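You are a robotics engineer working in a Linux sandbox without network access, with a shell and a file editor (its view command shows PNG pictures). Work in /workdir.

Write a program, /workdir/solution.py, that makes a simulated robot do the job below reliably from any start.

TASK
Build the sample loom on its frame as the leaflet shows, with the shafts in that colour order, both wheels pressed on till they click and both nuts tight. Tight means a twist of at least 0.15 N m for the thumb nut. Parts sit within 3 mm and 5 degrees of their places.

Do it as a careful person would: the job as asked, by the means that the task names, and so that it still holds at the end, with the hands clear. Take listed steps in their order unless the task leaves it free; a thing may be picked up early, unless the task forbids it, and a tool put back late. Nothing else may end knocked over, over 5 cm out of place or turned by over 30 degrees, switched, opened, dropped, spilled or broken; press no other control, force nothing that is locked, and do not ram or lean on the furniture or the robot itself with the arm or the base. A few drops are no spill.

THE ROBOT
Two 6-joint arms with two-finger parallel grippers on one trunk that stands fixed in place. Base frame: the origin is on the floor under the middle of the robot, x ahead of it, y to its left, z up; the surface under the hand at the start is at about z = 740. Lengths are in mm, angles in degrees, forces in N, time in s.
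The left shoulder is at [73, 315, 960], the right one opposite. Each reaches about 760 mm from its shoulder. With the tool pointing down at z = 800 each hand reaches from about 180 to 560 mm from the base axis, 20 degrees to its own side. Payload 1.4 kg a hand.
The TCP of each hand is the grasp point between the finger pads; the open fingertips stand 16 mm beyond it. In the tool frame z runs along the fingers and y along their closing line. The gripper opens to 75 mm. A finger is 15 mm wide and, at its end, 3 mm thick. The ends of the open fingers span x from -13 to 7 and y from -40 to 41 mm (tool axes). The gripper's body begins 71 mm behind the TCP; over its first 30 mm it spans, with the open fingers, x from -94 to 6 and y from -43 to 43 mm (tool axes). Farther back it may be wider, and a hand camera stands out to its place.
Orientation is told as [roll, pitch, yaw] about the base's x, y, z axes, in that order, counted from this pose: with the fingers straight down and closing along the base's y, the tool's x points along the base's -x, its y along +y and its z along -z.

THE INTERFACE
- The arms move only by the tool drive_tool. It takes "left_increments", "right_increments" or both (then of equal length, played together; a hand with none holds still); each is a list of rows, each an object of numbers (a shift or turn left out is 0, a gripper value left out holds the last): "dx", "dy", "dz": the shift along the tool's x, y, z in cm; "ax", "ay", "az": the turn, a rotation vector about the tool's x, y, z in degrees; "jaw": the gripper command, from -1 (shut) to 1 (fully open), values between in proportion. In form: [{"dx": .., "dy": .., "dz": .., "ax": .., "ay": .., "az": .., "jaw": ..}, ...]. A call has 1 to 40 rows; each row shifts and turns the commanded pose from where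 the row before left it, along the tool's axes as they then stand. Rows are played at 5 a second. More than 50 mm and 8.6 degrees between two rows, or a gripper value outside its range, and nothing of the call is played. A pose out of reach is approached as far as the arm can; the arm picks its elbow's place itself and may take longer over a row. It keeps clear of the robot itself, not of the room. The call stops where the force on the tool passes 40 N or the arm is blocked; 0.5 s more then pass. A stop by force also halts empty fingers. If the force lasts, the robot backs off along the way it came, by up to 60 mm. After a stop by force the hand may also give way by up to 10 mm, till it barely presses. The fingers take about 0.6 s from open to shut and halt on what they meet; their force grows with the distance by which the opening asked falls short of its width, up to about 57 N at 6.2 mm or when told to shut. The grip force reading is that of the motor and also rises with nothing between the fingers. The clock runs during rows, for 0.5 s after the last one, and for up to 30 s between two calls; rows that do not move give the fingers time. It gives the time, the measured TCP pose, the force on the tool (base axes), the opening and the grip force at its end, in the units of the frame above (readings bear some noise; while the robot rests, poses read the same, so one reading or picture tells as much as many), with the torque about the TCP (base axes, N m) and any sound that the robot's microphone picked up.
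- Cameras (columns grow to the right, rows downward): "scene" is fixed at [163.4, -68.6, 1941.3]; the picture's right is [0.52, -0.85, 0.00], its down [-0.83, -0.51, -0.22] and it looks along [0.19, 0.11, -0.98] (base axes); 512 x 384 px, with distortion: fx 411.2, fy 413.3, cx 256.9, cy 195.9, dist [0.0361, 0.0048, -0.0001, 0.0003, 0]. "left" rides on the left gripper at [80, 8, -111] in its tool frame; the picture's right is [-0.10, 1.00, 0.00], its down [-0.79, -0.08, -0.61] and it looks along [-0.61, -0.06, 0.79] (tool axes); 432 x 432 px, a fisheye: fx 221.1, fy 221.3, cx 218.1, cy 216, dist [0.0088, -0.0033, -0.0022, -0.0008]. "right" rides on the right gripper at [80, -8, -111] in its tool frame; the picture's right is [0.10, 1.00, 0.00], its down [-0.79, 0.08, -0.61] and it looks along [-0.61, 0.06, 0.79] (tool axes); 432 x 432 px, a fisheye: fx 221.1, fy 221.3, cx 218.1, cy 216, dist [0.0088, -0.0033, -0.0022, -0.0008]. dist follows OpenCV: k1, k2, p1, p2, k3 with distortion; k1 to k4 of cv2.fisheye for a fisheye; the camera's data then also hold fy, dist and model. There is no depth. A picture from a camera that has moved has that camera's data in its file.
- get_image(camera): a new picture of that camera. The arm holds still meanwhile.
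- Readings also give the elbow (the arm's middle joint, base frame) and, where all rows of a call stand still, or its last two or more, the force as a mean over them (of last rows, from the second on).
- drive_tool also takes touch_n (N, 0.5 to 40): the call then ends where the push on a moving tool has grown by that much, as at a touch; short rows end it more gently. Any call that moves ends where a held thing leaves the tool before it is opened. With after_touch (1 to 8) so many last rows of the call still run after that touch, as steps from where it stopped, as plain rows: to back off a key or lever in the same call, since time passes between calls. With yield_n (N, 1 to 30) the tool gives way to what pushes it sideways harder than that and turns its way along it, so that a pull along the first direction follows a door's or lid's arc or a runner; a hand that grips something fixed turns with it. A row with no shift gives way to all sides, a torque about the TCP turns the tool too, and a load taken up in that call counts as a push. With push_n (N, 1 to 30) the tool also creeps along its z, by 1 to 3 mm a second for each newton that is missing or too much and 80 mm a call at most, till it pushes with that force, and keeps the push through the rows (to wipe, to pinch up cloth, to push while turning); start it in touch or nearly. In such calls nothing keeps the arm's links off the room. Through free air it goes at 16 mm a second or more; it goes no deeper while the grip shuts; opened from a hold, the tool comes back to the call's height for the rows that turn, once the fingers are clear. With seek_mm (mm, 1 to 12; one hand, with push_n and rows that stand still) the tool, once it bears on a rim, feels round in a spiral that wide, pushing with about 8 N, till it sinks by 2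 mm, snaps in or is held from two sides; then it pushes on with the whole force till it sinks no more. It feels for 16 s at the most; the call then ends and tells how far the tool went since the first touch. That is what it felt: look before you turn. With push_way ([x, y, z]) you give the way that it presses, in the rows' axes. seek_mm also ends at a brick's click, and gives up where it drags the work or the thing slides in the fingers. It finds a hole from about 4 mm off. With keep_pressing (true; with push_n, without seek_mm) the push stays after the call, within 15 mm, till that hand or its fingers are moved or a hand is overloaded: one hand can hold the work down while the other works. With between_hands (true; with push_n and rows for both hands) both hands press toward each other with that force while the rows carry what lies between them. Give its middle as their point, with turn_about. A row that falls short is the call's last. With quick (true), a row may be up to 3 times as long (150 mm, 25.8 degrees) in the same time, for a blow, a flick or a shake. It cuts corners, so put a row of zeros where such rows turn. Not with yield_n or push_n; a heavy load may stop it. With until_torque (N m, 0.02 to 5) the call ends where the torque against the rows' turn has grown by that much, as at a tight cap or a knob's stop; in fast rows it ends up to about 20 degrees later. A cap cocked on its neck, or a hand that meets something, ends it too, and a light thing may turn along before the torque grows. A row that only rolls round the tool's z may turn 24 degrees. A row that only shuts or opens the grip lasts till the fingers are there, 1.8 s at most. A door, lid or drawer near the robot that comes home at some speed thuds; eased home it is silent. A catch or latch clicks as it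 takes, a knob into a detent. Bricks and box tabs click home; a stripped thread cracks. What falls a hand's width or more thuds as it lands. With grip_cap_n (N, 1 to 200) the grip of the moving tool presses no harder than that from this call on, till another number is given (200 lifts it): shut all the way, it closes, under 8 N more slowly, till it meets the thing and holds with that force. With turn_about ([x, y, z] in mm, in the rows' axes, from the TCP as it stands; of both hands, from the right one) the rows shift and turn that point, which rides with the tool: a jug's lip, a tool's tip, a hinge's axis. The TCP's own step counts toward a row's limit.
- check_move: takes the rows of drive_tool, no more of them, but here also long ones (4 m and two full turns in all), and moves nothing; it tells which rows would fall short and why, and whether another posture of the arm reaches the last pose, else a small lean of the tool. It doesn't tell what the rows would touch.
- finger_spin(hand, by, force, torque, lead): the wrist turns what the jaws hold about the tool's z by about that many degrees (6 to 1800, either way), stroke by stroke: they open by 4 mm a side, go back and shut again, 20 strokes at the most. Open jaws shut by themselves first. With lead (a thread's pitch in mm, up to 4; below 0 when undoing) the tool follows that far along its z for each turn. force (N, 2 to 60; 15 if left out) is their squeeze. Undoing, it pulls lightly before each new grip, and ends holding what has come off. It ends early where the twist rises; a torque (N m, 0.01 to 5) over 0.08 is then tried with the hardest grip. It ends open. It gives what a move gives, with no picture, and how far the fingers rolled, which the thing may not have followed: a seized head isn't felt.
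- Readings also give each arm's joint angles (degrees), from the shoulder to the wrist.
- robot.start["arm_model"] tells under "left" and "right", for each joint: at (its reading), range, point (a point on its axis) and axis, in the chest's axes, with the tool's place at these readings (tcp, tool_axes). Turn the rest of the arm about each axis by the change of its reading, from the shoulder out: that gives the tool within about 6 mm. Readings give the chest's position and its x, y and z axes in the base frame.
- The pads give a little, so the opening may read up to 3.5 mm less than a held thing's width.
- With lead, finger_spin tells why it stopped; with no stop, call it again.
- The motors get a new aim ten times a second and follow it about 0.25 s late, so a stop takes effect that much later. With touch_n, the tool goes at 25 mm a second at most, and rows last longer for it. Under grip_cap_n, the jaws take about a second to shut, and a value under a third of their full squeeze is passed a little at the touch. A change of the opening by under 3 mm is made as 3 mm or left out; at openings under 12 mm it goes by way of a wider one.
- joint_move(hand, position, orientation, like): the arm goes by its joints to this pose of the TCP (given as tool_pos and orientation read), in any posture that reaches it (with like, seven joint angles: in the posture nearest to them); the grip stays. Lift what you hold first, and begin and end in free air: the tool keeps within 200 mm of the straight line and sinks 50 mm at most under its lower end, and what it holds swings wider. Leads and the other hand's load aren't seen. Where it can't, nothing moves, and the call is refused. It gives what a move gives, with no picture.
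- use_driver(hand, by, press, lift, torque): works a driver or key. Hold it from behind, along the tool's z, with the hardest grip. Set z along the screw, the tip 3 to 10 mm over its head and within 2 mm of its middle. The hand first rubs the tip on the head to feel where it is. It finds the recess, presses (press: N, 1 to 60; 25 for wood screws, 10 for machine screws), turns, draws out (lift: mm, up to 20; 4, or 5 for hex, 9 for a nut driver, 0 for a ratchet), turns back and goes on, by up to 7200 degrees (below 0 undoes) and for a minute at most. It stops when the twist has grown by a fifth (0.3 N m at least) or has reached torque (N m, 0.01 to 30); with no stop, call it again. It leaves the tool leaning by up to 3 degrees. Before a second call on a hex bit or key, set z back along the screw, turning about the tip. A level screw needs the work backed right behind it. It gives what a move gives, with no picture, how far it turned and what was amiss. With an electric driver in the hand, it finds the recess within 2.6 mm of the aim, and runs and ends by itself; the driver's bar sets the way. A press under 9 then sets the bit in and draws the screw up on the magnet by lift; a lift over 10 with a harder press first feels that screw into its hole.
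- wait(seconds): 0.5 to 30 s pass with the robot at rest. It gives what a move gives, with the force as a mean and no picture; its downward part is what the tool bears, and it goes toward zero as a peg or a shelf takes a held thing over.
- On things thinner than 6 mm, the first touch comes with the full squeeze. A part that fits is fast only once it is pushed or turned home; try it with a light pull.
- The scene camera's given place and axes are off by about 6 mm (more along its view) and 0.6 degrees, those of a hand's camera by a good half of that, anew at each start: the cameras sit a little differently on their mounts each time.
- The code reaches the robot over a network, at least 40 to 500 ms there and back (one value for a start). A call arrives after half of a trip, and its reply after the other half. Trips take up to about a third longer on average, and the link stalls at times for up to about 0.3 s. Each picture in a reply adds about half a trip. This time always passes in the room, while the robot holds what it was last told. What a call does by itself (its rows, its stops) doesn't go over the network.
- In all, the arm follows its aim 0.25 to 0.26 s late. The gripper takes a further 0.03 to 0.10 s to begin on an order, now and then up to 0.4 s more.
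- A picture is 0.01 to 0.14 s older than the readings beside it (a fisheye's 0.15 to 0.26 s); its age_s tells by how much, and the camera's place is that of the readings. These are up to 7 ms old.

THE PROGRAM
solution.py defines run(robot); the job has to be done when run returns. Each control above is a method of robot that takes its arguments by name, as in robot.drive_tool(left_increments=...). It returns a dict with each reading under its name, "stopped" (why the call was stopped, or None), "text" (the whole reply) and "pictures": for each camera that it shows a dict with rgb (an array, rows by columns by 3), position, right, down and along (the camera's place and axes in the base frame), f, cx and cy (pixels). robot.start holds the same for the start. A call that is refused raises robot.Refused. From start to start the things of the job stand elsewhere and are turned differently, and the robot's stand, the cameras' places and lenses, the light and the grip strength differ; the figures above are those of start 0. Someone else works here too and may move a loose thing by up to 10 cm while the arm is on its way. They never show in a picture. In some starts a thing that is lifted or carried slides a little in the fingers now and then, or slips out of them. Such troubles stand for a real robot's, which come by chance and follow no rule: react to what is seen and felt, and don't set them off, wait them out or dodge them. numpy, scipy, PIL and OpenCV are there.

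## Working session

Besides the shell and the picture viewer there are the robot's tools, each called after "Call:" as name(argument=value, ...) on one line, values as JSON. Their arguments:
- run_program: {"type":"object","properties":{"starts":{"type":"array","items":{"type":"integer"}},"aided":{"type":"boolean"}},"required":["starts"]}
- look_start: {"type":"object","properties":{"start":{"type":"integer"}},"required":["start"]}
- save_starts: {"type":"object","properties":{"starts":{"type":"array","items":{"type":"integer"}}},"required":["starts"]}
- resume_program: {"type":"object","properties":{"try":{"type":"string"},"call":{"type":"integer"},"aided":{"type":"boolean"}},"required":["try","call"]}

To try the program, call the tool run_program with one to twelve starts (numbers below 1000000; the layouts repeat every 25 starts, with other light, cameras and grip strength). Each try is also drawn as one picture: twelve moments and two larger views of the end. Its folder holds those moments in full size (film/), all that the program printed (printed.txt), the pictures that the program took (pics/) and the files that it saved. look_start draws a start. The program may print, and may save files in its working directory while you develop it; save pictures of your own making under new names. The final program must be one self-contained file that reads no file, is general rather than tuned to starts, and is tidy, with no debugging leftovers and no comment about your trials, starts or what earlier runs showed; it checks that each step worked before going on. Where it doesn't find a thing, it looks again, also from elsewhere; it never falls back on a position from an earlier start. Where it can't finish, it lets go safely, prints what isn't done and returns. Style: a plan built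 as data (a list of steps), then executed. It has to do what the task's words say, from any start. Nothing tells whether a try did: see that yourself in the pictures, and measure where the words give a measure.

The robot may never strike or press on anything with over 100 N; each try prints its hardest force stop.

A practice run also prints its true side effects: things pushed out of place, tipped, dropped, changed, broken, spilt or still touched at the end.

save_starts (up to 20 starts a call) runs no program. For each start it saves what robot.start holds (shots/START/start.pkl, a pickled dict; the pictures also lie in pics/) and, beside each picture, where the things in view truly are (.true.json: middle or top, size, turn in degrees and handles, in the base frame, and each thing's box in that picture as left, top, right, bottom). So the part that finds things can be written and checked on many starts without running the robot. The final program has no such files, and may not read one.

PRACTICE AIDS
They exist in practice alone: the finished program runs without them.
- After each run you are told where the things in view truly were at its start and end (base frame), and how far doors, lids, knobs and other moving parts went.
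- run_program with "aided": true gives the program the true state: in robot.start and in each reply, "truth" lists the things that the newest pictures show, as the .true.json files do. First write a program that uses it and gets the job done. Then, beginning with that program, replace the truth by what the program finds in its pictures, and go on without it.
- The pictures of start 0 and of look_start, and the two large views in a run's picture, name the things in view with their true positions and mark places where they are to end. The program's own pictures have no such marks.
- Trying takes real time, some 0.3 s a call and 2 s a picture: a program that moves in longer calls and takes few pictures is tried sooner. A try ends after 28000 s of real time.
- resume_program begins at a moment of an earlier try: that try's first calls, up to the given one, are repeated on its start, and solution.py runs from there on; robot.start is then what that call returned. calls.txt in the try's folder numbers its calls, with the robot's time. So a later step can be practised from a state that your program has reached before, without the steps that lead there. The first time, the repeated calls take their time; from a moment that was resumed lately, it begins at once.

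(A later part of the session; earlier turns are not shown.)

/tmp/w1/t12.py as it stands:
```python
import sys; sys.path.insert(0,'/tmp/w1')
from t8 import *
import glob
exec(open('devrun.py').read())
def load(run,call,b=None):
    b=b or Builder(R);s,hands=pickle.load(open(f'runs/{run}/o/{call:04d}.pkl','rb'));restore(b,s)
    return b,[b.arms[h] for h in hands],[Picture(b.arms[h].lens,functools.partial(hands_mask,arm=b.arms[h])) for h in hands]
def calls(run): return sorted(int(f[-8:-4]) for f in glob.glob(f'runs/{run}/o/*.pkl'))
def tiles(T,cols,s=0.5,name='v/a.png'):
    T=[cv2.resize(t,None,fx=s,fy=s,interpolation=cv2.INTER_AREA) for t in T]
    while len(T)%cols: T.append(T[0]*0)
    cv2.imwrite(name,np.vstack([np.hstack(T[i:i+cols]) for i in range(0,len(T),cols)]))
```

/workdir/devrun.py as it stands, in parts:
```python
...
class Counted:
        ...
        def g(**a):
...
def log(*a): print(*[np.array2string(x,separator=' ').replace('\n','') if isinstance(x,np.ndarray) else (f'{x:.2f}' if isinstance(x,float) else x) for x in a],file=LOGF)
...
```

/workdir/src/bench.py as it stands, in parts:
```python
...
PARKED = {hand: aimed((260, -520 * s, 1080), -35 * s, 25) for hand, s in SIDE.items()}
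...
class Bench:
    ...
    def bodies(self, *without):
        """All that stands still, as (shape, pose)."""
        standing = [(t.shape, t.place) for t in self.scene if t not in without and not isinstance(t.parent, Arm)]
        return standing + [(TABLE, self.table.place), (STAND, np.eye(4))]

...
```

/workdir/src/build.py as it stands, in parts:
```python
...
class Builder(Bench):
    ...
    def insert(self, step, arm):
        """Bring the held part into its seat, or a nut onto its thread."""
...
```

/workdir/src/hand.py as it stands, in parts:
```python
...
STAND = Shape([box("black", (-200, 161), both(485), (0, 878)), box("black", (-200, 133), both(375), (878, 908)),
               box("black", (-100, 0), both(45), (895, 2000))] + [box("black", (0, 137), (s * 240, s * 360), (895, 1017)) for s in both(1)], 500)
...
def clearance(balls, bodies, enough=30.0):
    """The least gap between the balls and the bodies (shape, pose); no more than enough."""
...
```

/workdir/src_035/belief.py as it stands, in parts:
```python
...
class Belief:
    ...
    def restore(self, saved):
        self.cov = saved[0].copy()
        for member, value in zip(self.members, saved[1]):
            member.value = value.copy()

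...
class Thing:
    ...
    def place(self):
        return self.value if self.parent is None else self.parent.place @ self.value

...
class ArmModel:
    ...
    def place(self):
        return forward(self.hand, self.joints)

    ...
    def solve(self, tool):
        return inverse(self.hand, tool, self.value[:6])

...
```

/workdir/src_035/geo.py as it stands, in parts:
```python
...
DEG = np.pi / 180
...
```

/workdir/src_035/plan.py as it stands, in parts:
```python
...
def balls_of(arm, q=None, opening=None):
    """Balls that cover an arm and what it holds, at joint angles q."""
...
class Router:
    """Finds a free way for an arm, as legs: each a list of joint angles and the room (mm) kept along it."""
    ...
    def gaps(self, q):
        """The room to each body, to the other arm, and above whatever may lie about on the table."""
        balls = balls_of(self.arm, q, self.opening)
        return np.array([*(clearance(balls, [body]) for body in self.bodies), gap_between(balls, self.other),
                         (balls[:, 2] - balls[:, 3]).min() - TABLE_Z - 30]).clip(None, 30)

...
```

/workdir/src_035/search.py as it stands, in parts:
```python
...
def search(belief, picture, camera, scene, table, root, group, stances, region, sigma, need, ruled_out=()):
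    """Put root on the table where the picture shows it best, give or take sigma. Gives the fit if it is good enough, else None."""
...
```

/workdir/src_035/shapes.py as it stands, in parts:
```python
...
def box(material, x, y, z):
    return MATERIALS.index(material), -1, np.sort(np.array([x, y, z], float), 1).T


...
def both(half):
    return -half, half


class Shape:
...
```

```bash
cd /workdir; cat src/grasps.py src/steps.py src/main.py; cat /tmp/b.py; cat t8.py t12.py lg.sh; for s in 411 417 421; do echo == $s; grep -n -B6 "no free way" runs/036_start$s/log.txt | cut -c1-170 | head -30; done
```

```text
from arm import *

# ---------------------------------------------------------------- ways to take hold of each kind of part
BACK_OFF, JAW_ROOM, INSECURE = 50.0, 16.0, 100.0
# tool: its pose on the part; depth: how far the part reaches between the fingers; back: the way out (tool axes);
# room: how much wider than the part the jaws come in; run: from how far back they come.
Grasp = collections.namedtuple("Grasp", "tool width cost family depth back room run", defaults=[-Z, JAW_ROOM, BACK_OFF])


def sash_sites(height):
    return ([((0, y, height - 7), X, 8, abs(y) / 90) for y in (0, -45, 45, -75, 75, -100, 100)]
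            + [((0, y, 50), X, 8, 2.0) for y in both(102)])


# Where the pads may meet a part: point, closing direction, width there, and how poor a hold that is.
SITES = {
    "roller": [((0, y, 0), X, 30, abs(y) / 40) for y in (0, -60, 60)],
    "wheel": [((0, y, 0), X, 48, abs(y) / 6) for y in (0, -3, 3)] + [((0, 0, 14), Y, 18, 0.3)],
    "beam": [((0, y, 9), axis, width, abs(y) / 50) for y in (0, -45, 45, -90, 90) for axis, width in ((X, 22), (Z, 18))],
    "post": [((x, 0, z), Y, 24, abs(x) / 40 + (130 - z) / 80) for x in (0, -34, 34) for z in (130, 90, 55, 20)] + [((0, 0, -12), X, 50, 2.5)],
    "top": [((x, y, 6), Y, 39, 0.5 + abs(x) / 50) for x in (0, -25, 25) for y in both(108.5)]
    + [((x, y, 6), axis, width, 0.7 + abs(y) / 60) for x in both(44.5) for y in (0, -65, 65) for axis, width in ((X, 13), (Z, 12))]
    + [((x, y, 6), Z, 12, 1.5) for x in both(30) for y in both(112)],
    "arm": [((0, 0, z), axis, width, (82 - z) / 50) for z in (82, 50, 15) for axis, width in ((X, 26), (Y, 24))],
    "reed": sash_sites(93),
    "rack": [((x, y, 27), Y, 20, 0.0) for x in (105, 150) for y in both(90)],
    "cap": [((0, y, 9), X, 24, abs(y) / 50) for y in (0, -30, 30)]
    + [((0, y, 9), axis, width, abs(y) / 50) for y in (-60, 60, -95, 95) for axis, width in ((X, 24), (Z, 18))],
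    **{colour: sash_sites(100) + [((0, y, 176), X, 13, 0.4), ((0, y, 176), Y, 24, 0.4), ((0, y, 140), X, 8, 0.6),
                                  ((0, y, 125), Y, 16, 2.5)] for colour, y in KNOBS.items()}}
BITES = {3: 3.0, 6: 0.8, 11: 0.2, 17: 0.0}
ROUND_ABOUT = {"roller": Y, "wheel": Y, "nut": Z}
REVERSIBLE = "beam", "top", "cap", "reed"
# Parts that look much the same when turned over: the middle of their bulk, and the quarter turns about x, y and z that do it.
LOOKALIKES = {"arm": (47.5, ((0, 2), (0,), (0, 1, 2, 3))), "post": (72.5, ((0, 2), (0,), (0, 2))),
              "roller": (0, ((0,), (0,), (0, 2))), "beam": (9, ((0,), (0, 1), (0,)))}


def pinches():
    """Jaws across a wheel and the rail behind it. The inner finger is beside the roller; a slant brings the outer one to the hub."""
    found = []
    places = (22.3, 5, 0), (17.3, 27.8, 0.6), (-2, 32.2, 0.3)
    for (x, z, cost), s, (slant, poor) in itertools.product(places, both(1), ((16, 0), (21, 0.5), (10, 1.5))):
        tool = pose((0, 13, 0), np.diag([-s, s, -1.0])) @ pose((-x, 0, -z))
        outward = unit(apply(tool, (min(x, 5.5), 0, min(z, 16))) * (1, 0, 1))
        about = pose(16 * outward + 35 * Y)
        tool = about @ pose(turn=rot(np.cross(Y, outward) * slant * DEG)) @ inv(about) @ tool
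        found.append(Grasp(tool, 44 + 0.45 * slant, cost + poor, (s, x, slant), 20))
    return found


def face_grasps(shape):
    """Fingertips across a rail or a stile of a sash that lies flat; good only for passing it to the other hand."""
    found, height = [], min(shape.bounds[1, 2], 100)
    sites = [((0, y, z), Z, 13) for y in (0, -45, 45) for z in (6.5, height - 6.5)] + [((0, y, 50), Y, 12) for y in both(102)]
    for (point, closing, width), side, sign, lean in itertools.product(sites, both(1), both(1), range(-45, 46, 15)):
        tool = pose(point, np.c_[np.cross(sign * closing, side * X), sign * closing, side * X] @ rot(Y * lean * DEG)) @ pose((2, 0, -16))
        deepest = (side * apply(tool, np.vstack(finger_points(width, 8)))[:, 0]).max()
        cost = INSECURE + abs(lean) / 15 + abs(point[1]) / 50
        found.append(Grasp(shifted(tool, side * X * (1.7 - deepest)), width, cost, len(found), 10))
    return found


def symmetries(kind):
    """The turns that leave a part the same, each with a cost."""
    if kind in ROUND_ABOUT:
        return [(pose(turn=rot(ROUND_ABOUT[kind] * a * DEG)), 0.0) for a in range(0, 360, 15)]
    return [(np.eye(4), 0.0)] + [(yawed(0, 0, 0, 180), 0.3)] * (kind in REVERSIBLE)


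def nut_grasp(lean, floor=6.5):
    """From above at a lean, with the fingertips floor above the nut's foot and its disc well within the pads."""
    tool, outline = pose(turn=rot(-Y * lean * DEG) @ POINTING_DOWN), np.linspace(FINGER_SECTIONS[0], FINGER_SECTIONS[1], 57)
    pad = np.array([(x, 0, z) for z, low, high, _ in outline for x in np.linspace(low, high, 60)])
    ahead, _, up = apply(tool, pad).T
    level = np.abs(up - up.min() + floor - 12) < 0.5
    bite = min(7.5, np.ptp(ahead[level]) / 2)
    axis = np.clip(ahead[level][np.abs(pad[level, 0] + 2).argmin()], ahead[level].min() + bite, ahead[level].max() - bite)
    cost = abs(lean) / 60 + 0.25 * (floor - 4) + (7.5 - bite) / 4
    return Grasp(shifted(tool, (-axis, 0, floor - up.min())), 28, cost, (lean // 12, floor), 15, tool[2, :3])


@functools.lru_cache(maxsize=None)
def grasps_on(kind, shape):
    """Tool poses in the part's axes at which only the pads touch it, best first. A family differs only in its bite."""
    if kind == "nut":
        return sorted(itertools.starmap(nut_grasp, itertools.product(range(-64, 65, 4), (4, 6.5))), key=lambda grasp: grasp.cost)
    found, body = [], [(shape, np.eye(4))]
    ways = itertools.product(SITES[kind], (1,) if kind in ROUND_ABOUT else both(1), np.arange(0, 360, 10) * DEG)
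    for family, ((point, closing, width, cost), sign, angle) in enumerate(ways):
        along = X if closing @ Z else -Z
        for bite, poor in BITES.items():
            tool = pose(point, np.c_[np.cross(sign * closing, along), sign * closing, along] @ rot(Y * angle)) @ pose((2.5, 0, bite - 16))
            if clearance(moved_balls(tool, hand_balls(width + 10)), body, 5) > 4.4 and clearance(moved_balls(tool, HAND_BALLS), body, 9) > 8:
                depth = next(d for d in range(5, 300, 5) if clearance(moved_balls(tool @ pose(-Z * d), hand_balls(0)), body, 1) > 0)
                found.append(Grasp(tool, width, cost + poor + max(depth - 30, 0) / 25, family, depth))
    return sorted((grasp for grasp in found if grasp.depth <= 65), key=lambda grasp: grasp.cost)
from bench import *

# ---------------------------------------------------------------- the leaflet, as data
# part: what to fit; seat: its pose on the frame; way: the direction in which it goes home; depth: how far it goes in;
# mates: points on the part and what each of them enters; finish: what makes it fast.
Step = collections.namedtuple("Step", "part seat way depth mates finish", defaults=[None])
SIDES = {"left": SIDE_Y, "right": -SIDE_Y}
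CASTLE_TOP = RAIL_TOP + POST_HEIGHT


def upright(name, x, tenon):
    return [Step(f"{side} {name}", yawed(x, y, RAIL_TOP, 180 * (y < 0)), -Z, TENON, [((t, 0, -TENON), "frame") for t in both(tenon)])
            for side, y in SIDES.items()]


def across(name, x, z, depth, reach, support):
    return Step(name, yawed(x, 0, z), -Z, depth,
                [((0, np.sign(y) * reach, 0), f"{side} {support}" if support else "frame") for side, y in SIDES.items()])


PLAN = [
    *[across(f"{end} roller", x, AXLE_HEIGHT, 31, 110, None) for end, x in ROLLER_X.items()],
    *[Step(f"{end} wheel", yawed(x, -136, AXLE_HEIGHT), Y, 14, [((0, 9, 0), f"{end} roller")], "press") for end, x in ROLLER_X.items()],
    *[across(f"{end} beam", BEAM_X[end], CORNER_TOP, 15, SIDE_Y, None) for end in ("back", "front")],
    *upright("post", POST_X, 25),
    *[across(f"{colour} shaft", POST_X + GROOVES[colour], RAIL_TOP, POST_HEIGHT, 106, "post") for colour in ("blue", "green", "yellow", "red")],
    across("castle top", POST_X, CASTLE_TOP, 24, SIDE_Y, "post"),
    *[Step(f"{side} nut", yawed(POST_X, y, CASTLE_TOP + 12), -Z, 12, [((0, 0, 0), f"{side} post")], "screw")
      for side, y in reversed(SIDES.items())],
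    *upright("beater arm", ARM_X, 7),
    across("reed", ARM_X, RAIL_TOP, ARM_HEIGHT, 106, "beater arm"),
    across("beater cap", ARM_X, RAIL_TOP + ARM_HEIGHT, 13, 117, "beater arm")]
SEATS = {step.part: step.seat for step in PLAN}
from build import *


def run(robot):
    builder, undone = Builder(robot), {step.part: "not begun" for step in PLAN}
    try:
        builder.survey()
        for step in PLAN:
            undone[step.part] = builder.carry_out(step)
            if undone[step.part]:
                break
        else:
            for step in builder.review():
                built_in = step.finish or any(mate == step.part for other in PLAN for _, mate in other.mates)
                undone[step.part] = "it may not sit in its place" if built_in else builder.carry_out(step)
    except Trouble as trouble:
        print("Stopped:", trouble)
    builder.stand_clear()
    for part, reason in undone.items():
        if reason:
            print(f"Not done: {part} ({reason})")
    if not any(undone.values()):
        print("The loom is built.")
import sys; sys.path.insert(0,'/workdir')
from t12 import *
import re
b=Builder(R)
for run in ('036_start411','036_start417','036_start421','036_start407','036_start408','036_start404'):
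    L=open('runs/'+run+'/log.txt').read().split('\n');k=[i for i,l in enumerate(L) if 'no free way' in l][-1 if run[-3:]=='417' else 0]
    print('\n'.join(l[:140] for l in L[k-3:k+1]));c=int(L[k].split()[0]);hand='left' if 'left arm' in L[k] else 'right'
    fs=sorted((int(re.search(r'(\d+)\.pkl',f).group(1)),f) for f in glob.glob(f'runs/{run}/o/*.pkl')+glob.glob(f'runs/{run}/cp_*.pkl'));n,f=[x for x in fs if x[0]<=c][-1]
    st=pickle.load(open(f,'rb'));restore(b,st[0] if isinstance(st,tuple) else st);a=b.arms[hand]
    g=Router(a,b.bodies(),None,b.rng).gaps(a.joints);print('  ',run,n,c,hand,a.q/DEG,a.place[:3,3],'gaps',g[g<30],np.flatnonzero(g<30)-len(g),'load',a.load and a.load.kind,'other',a.other.place[:3,3])
import sys; sys.path.insert(0,'src')
from build import *
import json,time
np.set_printoptions(precision=1,suppress=True)
import pickle
class R: Refused=KeyError;start=pickle.load(open('shots/3/start.pkl','rb'))
def layout(s,yaw=0):
    b=Builder(R)
    T=[t for c in ('scene','left','right') for t in json.load(open(f'shots/{s}/pics/000_{c}.true.json'))['things']]
    c=min([t['centre'] for t in T if t['name']=='cross beam']);r=[t for t in T if t['name']=='reed'][0];tp=[t for t in T if t['name']=='castle top'][0]
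    for k,v in dict(tray=yawed(c[0],c[1],740),frame=yawed(c[0]+26,c[1]+330,740,yaw),rack=yawed(*r['centre'][:2],740,r['yaw']+90)).items(): b.fixtures[k].value=v
    if tp['tilt']: b.parts['castle top'].put(b.table,yawed(*tp['centre'][:2],751,tp['yaw']%180-90)@pose(turn=rot(X*4*DEG))if 0 else pose((*tp['centre'][:2],751),rot(Y*4*DEG))@yawed(0,0,0,tp['yaw']%180-90),spread(1,1))
    b.parts['left nut'].value=yawed(345,-50,0)
    b.fixtures['leaflet'].value=b.frame.value@yawed(248,0,0)@LEAFLET_LEAN;b.scene=list(b.fixtures.values())+list(b.parts.values());return b
if __name__=='__main__':
  for s,yaw in eval(sys.argv[1]):
    b=layout(s,yaw);print('start',s,b.frame.place[:2,3])
    for st in PLAN:
        t=time.time()
        if len(sys.argv)<3 or any(w in st.part for w in sys.argv[2:]):
          try: print('  ',st.part,*[f'{h.arm.hand[0]} c={h.cost:.1f} p={h.grasp.tool[:3,3].round()} z={h.grasp.tool[:3,2].round(1)} |' for h in b.chain(st)],round(time.time()-t))
          except Trouble as e: print('  ',st.part,e,round(time.time()-t))
        b.parts[st.part].put(b.frame,st.seat,spread(1,1))
import sys; sys.path.insert(0,'/workdir')
from t8 import *
import glob
exec(open('devrun.py').read())
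def load(run,call,b=None):
    b=b or Builder(R);s,hands=pickle.load(open(f'runs/{run}/o/{call:04d}.pkl','rb'));restore(b,s)
    return b,[b.arms[h] for h in hands],[Picture(b.arms[h].lens,functools.partial(hands_mask,arm=b.arms[h])) for h in hands]
def calls(run): return sorted(int(f[-8:-4]) for f in glob.glob(f'runs/{run}/o/*.pkl'))
def tiles(T,cols,s=0.5,name='v/a.png'):
    T=[cv2.resize(t,None,fx=s,fy=s,interpolation=cv2.INTER_AREA) for t in T]
    while len(T)%cols: T.append(T[0]*0)
    cv2.imwrite(name,np.vstack([np.hstack(T[i:i+cols]) for i in range(0,len(T),cols)]))
# compact logs: lg.sh run [from call] [width] [to call]
for d in runs/$1*; do echo "## $d"; grep -v -e '^ *~*^*$' -e '^ *[~^]\+[~^ ]*$' -e '^    [a-z]' -e ' survey [0-9]' $d/log.txt | awk -v c=${2:-0} -v e=${4:-99999} '{if($1 ~ /^[0-9]+$/) n=$1} n>=c && n<=e' | sed -e 's/  */ /g' -e 's/\[ /[/g' -e 's/File "solution.py", line//' -e 's/ joi .*//' -e '/s at \[/s/\] \[[^[]*$/]/' -e 's/\. /  /g; s/\.\]/]/g; s/  */ /g' | cut -c1-${3:-170}; done
== 411
180- 405   825s out [  0.2  -7.6 -14.1] 5.92
181- 406   827s out [0. 0. 0.] 14
182- 409   828s look beam 2 share 0.93 seen 124 
183- 409   828s seated? [[-0.2  0.3  0. ] [-0.1  0.3  0. ]] [0.2 0.1] 124.03 0.93
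184-=== front beam call 409 t 828 real 1394 cpu 107 joi 18/24/17 dri 208/912/716 wai 77/129/95 get 106/184/0
185- 409   828s chain right c=6.2 p=[ 0.  2. 19.] z=[ 0.  0. -1.] y=[ 1. -0.  0.] |
186: 409   828s TROUBLE found no free way for the left arm
187- 410   837s out [0. 0. 0.] 14
188- 410   837s out [0. 0. 0.] 14
189: 410   837s TROUBLE found no free way for the left arm
190- 411   844s out [0. 0. 0.] 14
191- 411   844s out [0. 0. 0.] 14
192: 411   844s TROUBLE found no free way for the left arm
193- 412   852s out [  0.6 -14.2  -7.4] 14
194- 413   854s out [0. 0. 0.] 14
195- 413   854s out [0. 0. 0.] 14
196: 413   854s TROUBLE found no free way for the left arm
197- 414   860s out [0. 0. 0.] 14
198- 414   860s out [0. 0. 0.] 14
199-   >> jump left [-1.9 -0.7  0.2]
200-=== end call 422 t 898 real 1512 cpu 141 joi 19/25/18 dri 220/992/785 wai 77/129/95 get 106/184/0
201:UNDONE {'front beam': 'found no free way for the left arm', 'left post': 'not begun', 'right post': 'not begun', 'blue shaft': 'not begun', 'green shaft': 'not begun'
== 417
249- 542  1279s    at [[ 0.9 -0.4] [ 0.8 -0.4]] [-0.1  1.8] [ 0.   0.1 -0.5  0.6  0.1 -0.1]
250- 544  1282s out [  0.  -0. -40.] -8.58
251- 545  1285s out [  0.1  -2.8 -15.8] 0.89
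252- 546  1287s out [ 0.  0. -8.] 8.46
253- 550  1290s look beam 2 share 0.91 seen 189 WIDE
254- 550  1290s seated? [[-4.3 -0.3  0. ] [ 0.3  0.2  0. ]] [14.2  0.8] 189.99 0.91
255: 550  1290s TROUBLE found no free way for the left arm
--
290- 614  1452s out [0. 0. 0.] 14
291- 617  1453s look beam 2 share 0.93 seen 123 
292- 617  1453s seated? [[ 0.1  0.2  0. ] [-0.2  0.3  0. ]] [ 1.3 -0.6] 123.67 0.93
293-=== front beam call 617 t 1453 real 2534 cpu 160 joi 23/29/23 dri 335/1843/1286 wai 108/202/144 get 151/257/0
294- 617  1453s chain right c=5.9 p=[ 0.  2. 19.] z=[ 0.  0. -1.] y=[ 1. -0.  0.] |
295-   >> jump left [-1.4  0.5  1.3]
296: 619  1461s TROUBLE found no free way for the right arm
--
441-   >> jump left [0.2 0.  0.3]
442- 961  2172s look yellow 1 share 0.69 seen 73 
443- 964  2177s look yellow 1 share 0.74 seen 52 
444- 965  2183s closing [-0.6  0.3  1.   0.   0.1  0.1] [-0.   0.  -0.3  0.2 -0.3  0. ]
445- 969  2188s look yellow 1 share 0.81 seen 36 
446- 969  2188s chain left c=0.0 p=[ 0. 77. 97.] z=[ 0.  -0.6 -0.8] y=[-1. -0. -0.] | right c=1.1 p=[  1.  22. 173.] z=[ 1.   0.  -0.2] y=[0. 1. 0.] |
447: 969  2188s TROUBLE found no free way for the left arm
--
514-1123  2506s out [ -5.7   0.  -47.7] -5.53
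515-1127  2510s look top 2 share 0.81 seen 279 
516-1127  2510s seated? [[1.6 0.  0. ] [1.7 0.  0. ]] [0.1 0.2] 279.16 0.81
517-=== right nut call 1127 t 2510 real 4106 cpu 260 joi 42/51/43 dri 605/2947/2201 wai 198/351/266 get 282/456/0
518-1131  2521s look nut 1 share 0.96 seen 43 
519-1131  2521s chain right c=9.4 p=[-8.  0. 21.] z=[ 0.8  0.  -0.6] y=[0. 1. 0.] |
== 421
246- 523   996s chain right c=8.4 p=[  9.   0. 135.] z=[-0.8  0.  -0.6] y=[ 0. -1.  0.] |
247- 533  1018s look post 1 share 0.75 seen 33 
248- 536  1023s look post 1 share 0.72 seen 21 
249- 538  1031s closing [ 0.1  1.7 -0.6  0.  -0.1  0.1] [-0.1 -0.4  0.5 -0.2 -0.2 -0.2]
250- 542  1036s look post 1 share 0.71 seen 28 
251- 542  1036s chain right c=0.0 p=[  9.  -0. 135.] z=[-0.8 -0.  -0.6] y=[ 0. -1.  0.] |
252: 542  1036s TROUBLE found no free way for the right arm
253- 542  1036s out [0. 0. 0.] 14
254- 545  1045s look post 1 share 0.74 seen 29 
255- 545  1045s chain right c=0.0 p=[  9.  -0. 135.] z=[-0.8 -0.  -0.6] y=[ 0. -1.  0.] |
256: 545  1045s TROUBLE found no free way for the right arm
257- 545  1045s out [0. 0. 0.] 14
258- 548  1055s look post 1 share 0.72 seen 29 
259- 548  1055s chain right c=0.0 p=[  9.  -0. 135.] z=[-0.8 -0.  -0.6] y=[ 0. -1.  0.] | left c=1.4 p=[-33.   0.  93.] z=[1.  0.  0.2] y=[ 0. -1.  0.] | right c=2.3 p=[ 
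260: 548  1055s TROUBLE found no free way for the right arm
261- 548  1055s out [0. 0. 0.] 14
262- 551  1066s look post 1 share 0.74 seen 29 
263- 551  1066s chain right c=0.0 p=[  9.  -0. 135.] z=[-0.8 -0.  -0.6] y=[ 0. -1.  0.] | left c=1.4 p=[-33.   0.  93.] z=[1.  0.  0.2] y=[ 0. -1.  0.] | right c=1.8 p=[ 
264: 551  1066s TROUBLE found no free way for the right arm
265- 551  1066s out [0. 0. 0.] 14
266- 554  1078s look post 1 share 0.75 seen 29 
267: 554  1078s TROUBLE found no free way for the right arm
268- 554  1078s out [0. 0. 0.] 14
269- 557  1097s look post 1 share 0.77 seen 29 
270: 557  1097s TROUBLE found no free way for the right arm
--
280- 566  1147s out [0. 0. 0.] 14
281- 569  1163s look post 1 share 0.70 seen 30 
282- 569  1163s TROUBLE found no place to lay it down
283- 569  1163s out [0. 0. 0.] 14
```

```bash
cd /workdir; sed -n 519,545p runs/036_start417/log.txt | cut -c1-150; cat > /tmp/b.py <<'E'
import sys; sys.path.insert(0,'/workdir')
from t12 import *
import re,plan,hand as H
b=Builder(R)
old=Shape([box("black", (-200, 161), both(485), (0, 878)), box("black", (-200, 133), both(375), (878, 908)),
               box("black", (-100, 0), both(45), (895, 2000))] + [box("black", (0, 125), (s * 245, s * 355), (895, 1005)) for s in both(1)], 500)
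for run in ('036_start411','036_start417','036_start421','036_start407','036_start408','036_start404'):
  L=[l for l in open('runs/'+run+'/log.txt').read().split('\n') if 'UNDONE' not in l]
  seen=set()
  for k in [i for i,l in enumerate(L) if 'no free way' in l]:
    c=int(L[k].split()[0]);hand='left' if 'left arm' in L[k] else 'right'
    if (c//40,hand) in seen: continue
    seen.add((c//40,hand))
    fs=sorted((int(re.search(r'(\d+)\.pkl',f).group(1)),f) for f in glob.glob(f'runs/{run}/o/*.pkl')+glob.glob(f'runs/{run}/cp_*.pkl'));n,f=[x for x in fs if x[0]<=c][-1]
    st=pickle.load(open(f,'rb'));restore(b,st[0] if isinstance(st,tuple) else st);a=b.arms[hand]
    r=Router(a,b.bodies(),None,b.rng);g=r.gaps(a.joints);print(run,n,c,hand,a.q/DEG,a.place[:3,3],'gaps',g[g<30],np.flatnonzero(g<30)-len(g),'load',a.load and a.load.kind,'other',a.other.place[:3,3],'old',round(clearance(balls_of(a),[(old,np.eye(4))]),1))
for s,h in ((1,'right'),):
    a=b.arms[h];q=a.solve(PARKED[h])[0];print('parked',clearance(balls_of(a,q),[(STAND,np.eye(4))]),clearance(balls_of(a,q),[(old,np.eye(4))]))
    for q1 in range(-90,91,30): print(q1,[ (round(clearance(balls_of(a,np.array([q1,q2,90,60,90,0])*DEG),[(STAND,np.eye(4))])),round(clearance(balls_of(a,np.array([q1,q2,90,60,90,0])*DEG),[(old,np.eye(4))]))) for q2 in range(-60,91,15)])
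E
python3 /tmp/b.py; cat src/kin.py | head -40
```

```text
1131  2521s chain right c=9.4 p=[-8.  0. 21.] z=[ 0.8  0.  -0.6] y=[0. 1. 0.] |
1132  2527s TROUBLE found no free way for the right arm
1132  2527s out [0. 0. 0.] 14
1133  2534s out [ 0. -0. -8.] 11.03
1137  2541s look nut 1 share 0.92 seen 33 
1137  2541s chain right c=10.6 p=[-8.  0. 21.] z=[ 0.8  0.  -0.6] y=[0. 1. 0.] |
1138  2547s TROUBLE found no free way for the right arm
1138  2547s out [0. 0. 0.] 14
1138  2547s out [0. 0. 0.] 14
   >> jump left [ 0.1 -0.2 -1.7]
1142  2565s look nut 1 share 0.71 seen 40 
1142  2565s chain right c=12.0 p=[-8.  0. 21.] z=[ 0.8  0.  -0.6] y=[0. 1. 0.] |
1143  2578s TROUBLE found no free way for the right arm
1143  2578s out [0. 0. 0.] 14
1144  2583s out [0. 0. 0.] 13.40
1147  2590s look nut 1 share 0.94 seen 49 
1147  2590s chain right c=13.7 p=[-8.  0. 21.] z=[ 0.8  0.  -0.6] y=[0. 1. 0.] |
1148  2596s TROUBLE found no free way for the right arm
1148  2596s out [0. 0. 0.] 14
1149  2602s out [ 0.  0. -8.] 13.04
   >> jump right [-1.  -0.6  0.1]
=== end call 1152 t 2608 real 4212 cpu 294 joi 44/52/45 dri 620/3008/2293 wai 202/355/271 get 286/460/0
UNDONE {'right nut': 'found no free way for the right arm', 'left nut': 'not begun', 'left beater arm': 'not begun', 'right beater arm': 'not begun', 
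036_start411 409 409 left [ 52.1  80.4  57.1 -52.5 151.8  89.2] [ 591.6 -140.6  862.3] gaps [ 7.2 16.1 17.3 24.3] [-25 -23 -21  -3] load None other [ 560.6  -66.7 1028.5] old 30.0
036_start417 550 550 left [ 48.6  83.2  51.6 -48.3 160.6  89.4] [ 602.  -108.5  862.1] gaps [29.5 13.7  7.1 24.5] [-25 -23 -20  -3] load None other [ 555.5 -124.5 1059.4] old 30.0
036_start417 617 619 right [ 32.2  62.  105.3 -81.4 120.3 -88.6] [ 595.4 -107.6  859.9] gaps [15.1 12.4 14.9  6.8] [-25 -23 -20  -3] load None other [ 538.4   28.5 1027.7] old 22.1
036_start417 969 969 left [-18.6  41.   86.1  68.7  49.8  64.9] [444.2 282.7 885.7] gaps [15.5 20.9 14.5 17.1] [-16 -14  -3  -1] load yellow other [ 258.4 -519.3 1083.1] old 30.0
036_start417 1131 1132 right [ 14.1  -0.  112.1  18.9  98.    9.8] [ 471.9 -215.7  991.2] gaps [25.2 12.9] [-11  -6] load None other [422.3 136.7 896.9] old 30.0
036_start421 542 542 right [ 46.5  60.5  28.2  51.9 122.8  34.3] [533.3  84.8 945.4] gaps [17.3 26.7  7.1 14.7] [-18 -13  -3  -1] load post other [ 258.5  518.  1078.1] old 20.7
036_start407 848 848 right [ 49.5  68.7  39.8  75.6 131.8  94.9] [451.   27.7 806.1] gaps [27.1 11.  16.6 14.8] [-14 -11  -3  -1] load nut other [ 260.   519.5 1082.1] old 26.4
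036_start408 560 560 left [-14.7  35.   81.   68.1  90.5  70.1] [461.  352.1 876.7] gaps [14.7 18.8 14. ] [-16  -3  -1] load blue other [ 260.2 -519.3 1081.3] old 30.0
036_start404 484 484 right [ 56.2  56.   42.6  36.7 138.6  42.6] [503.6 125.1 945.8] gaps [16.8 14.7 21.6 29.5 11.9 18.9] [-16 -12 -11  -8  -3  -1] load post other [ 260.   518.8 1079.4] old 23.7
parked 30.0 30.0
-90 [(1, 11), (4, 17), (22, 30), (30, 30), (30, 30), (30, 30), (4, 4), (-32, -32), (-77, -77), (-114, -114), (-114, -114)]
-60 [(-11, -1), (1, 14), (22, 30), (30, 30), (30, 30), (12, 12), (-10, -10), (-28, -28), (-51, -51), (-83, -83), (-117, -117)]
-30 [(-11, -5), (1, 13), (22, 30), (30, 30), (30, 30), (30, 30), (22, 30), (7, 24), (-10, -10), (-65, -65), (-121, -121)]
0 [(1, 6), (4, 15), (22, 30), (30, 30), (30, 30), (30, 30), (24, 30), (17, 30), (7, 7), (-57, -57), (-123, -123)]
30 [(-11, -5), (1, 13), (22, 30), (30, 30), (30, 30), (30, 30), (22, 30), (7, 24), (-10, -10), (-65, -65), (-122, -122)]
60 [(-11, -1), (1, 14), (22, 30), (30, 30), (30, 30), (7, 7), (-11, -11), (-28, -28), (-51, -51), (-83, -83), (-117, -117)]
90 [(1, 11), (4, 17), (21, 21), (16, 16), (10, 10), (-24, -24), (-84, -84), (-114, -114), (-140, -140), (-145, -145), (-147, -147)]
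from geo import *

# ---------------------------------------------------------------- the arms' kinematics
SIDE = {"left": -1, "right": 1}
JOINT_MIN = np.array([-148, -88, 2, -88, 2, -118]) * DEG
JOINT_MAX = np.array([173, 118, 175, 88, 178, 118]) * DEG
SHOULDER_OUT, UPPER_ARM, FOREARM, WRIST = 20.0, 264.0, (245.0, 60.0), 74.0
FLANGE_TO_TOOL = pose((166.3, 0, -44), [[0, 0, 1], [0, 1, 0], [-1, 0, 0]])
TOOL_TO_FLANGE = inv(FLANGE_TO_TOOL)


def arm_base(hand):
    return np.array([60.0, -300.0 * SIDE[hand], 960.0])


def link_poses(hand, q):
    """The pose of each link, at its joint, and last that of the tool."""
    s = SIDE[hand]
    steps = [(arm_base(hand), Z * s * q[0]), (X * SHOULDER_OUT, Y * q[1]), (Z * UPPER_ARM, Y * (q[2] - np.pi / 2)),
             (X * FOREARM[0] + Z * FOREARM[1], Y * q[3]), (X * WRIST, Z * s * (np.pi / 2 - q[4])), (X * 0, X * s * q[5])]
    links = [np.eye(4)]
    for position, turn in steps:
        links.append(links[-1] @ pose(position, rot(turn)))
    return links[1:] + [links[-1] @ FLANGE_TO_TOOL]


def forward(hand, q):
    return link_poses(hand, q)[-1]


def jacobian(hand, q):
    """The tool's shift and turn, in base axes, for each joint."""
    *links, tool = link_poses(hand, q)
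    s = SIDE[hand]
    axes = np.array([link[:3, :3] @ a for link, a in zip(links, (Z * s, Y, Y, Y, -Z * s, X * s))])
    return np.c_[np.cross(axes, tool[:3, 3] - np.array([link[:3, 3] for link in links])), axes].T


def inverse(hand, tool, offsets):
    """Joint angles for tool poses, and the margin (degrees) left to the limits of joints that read less by the offsets."""
```

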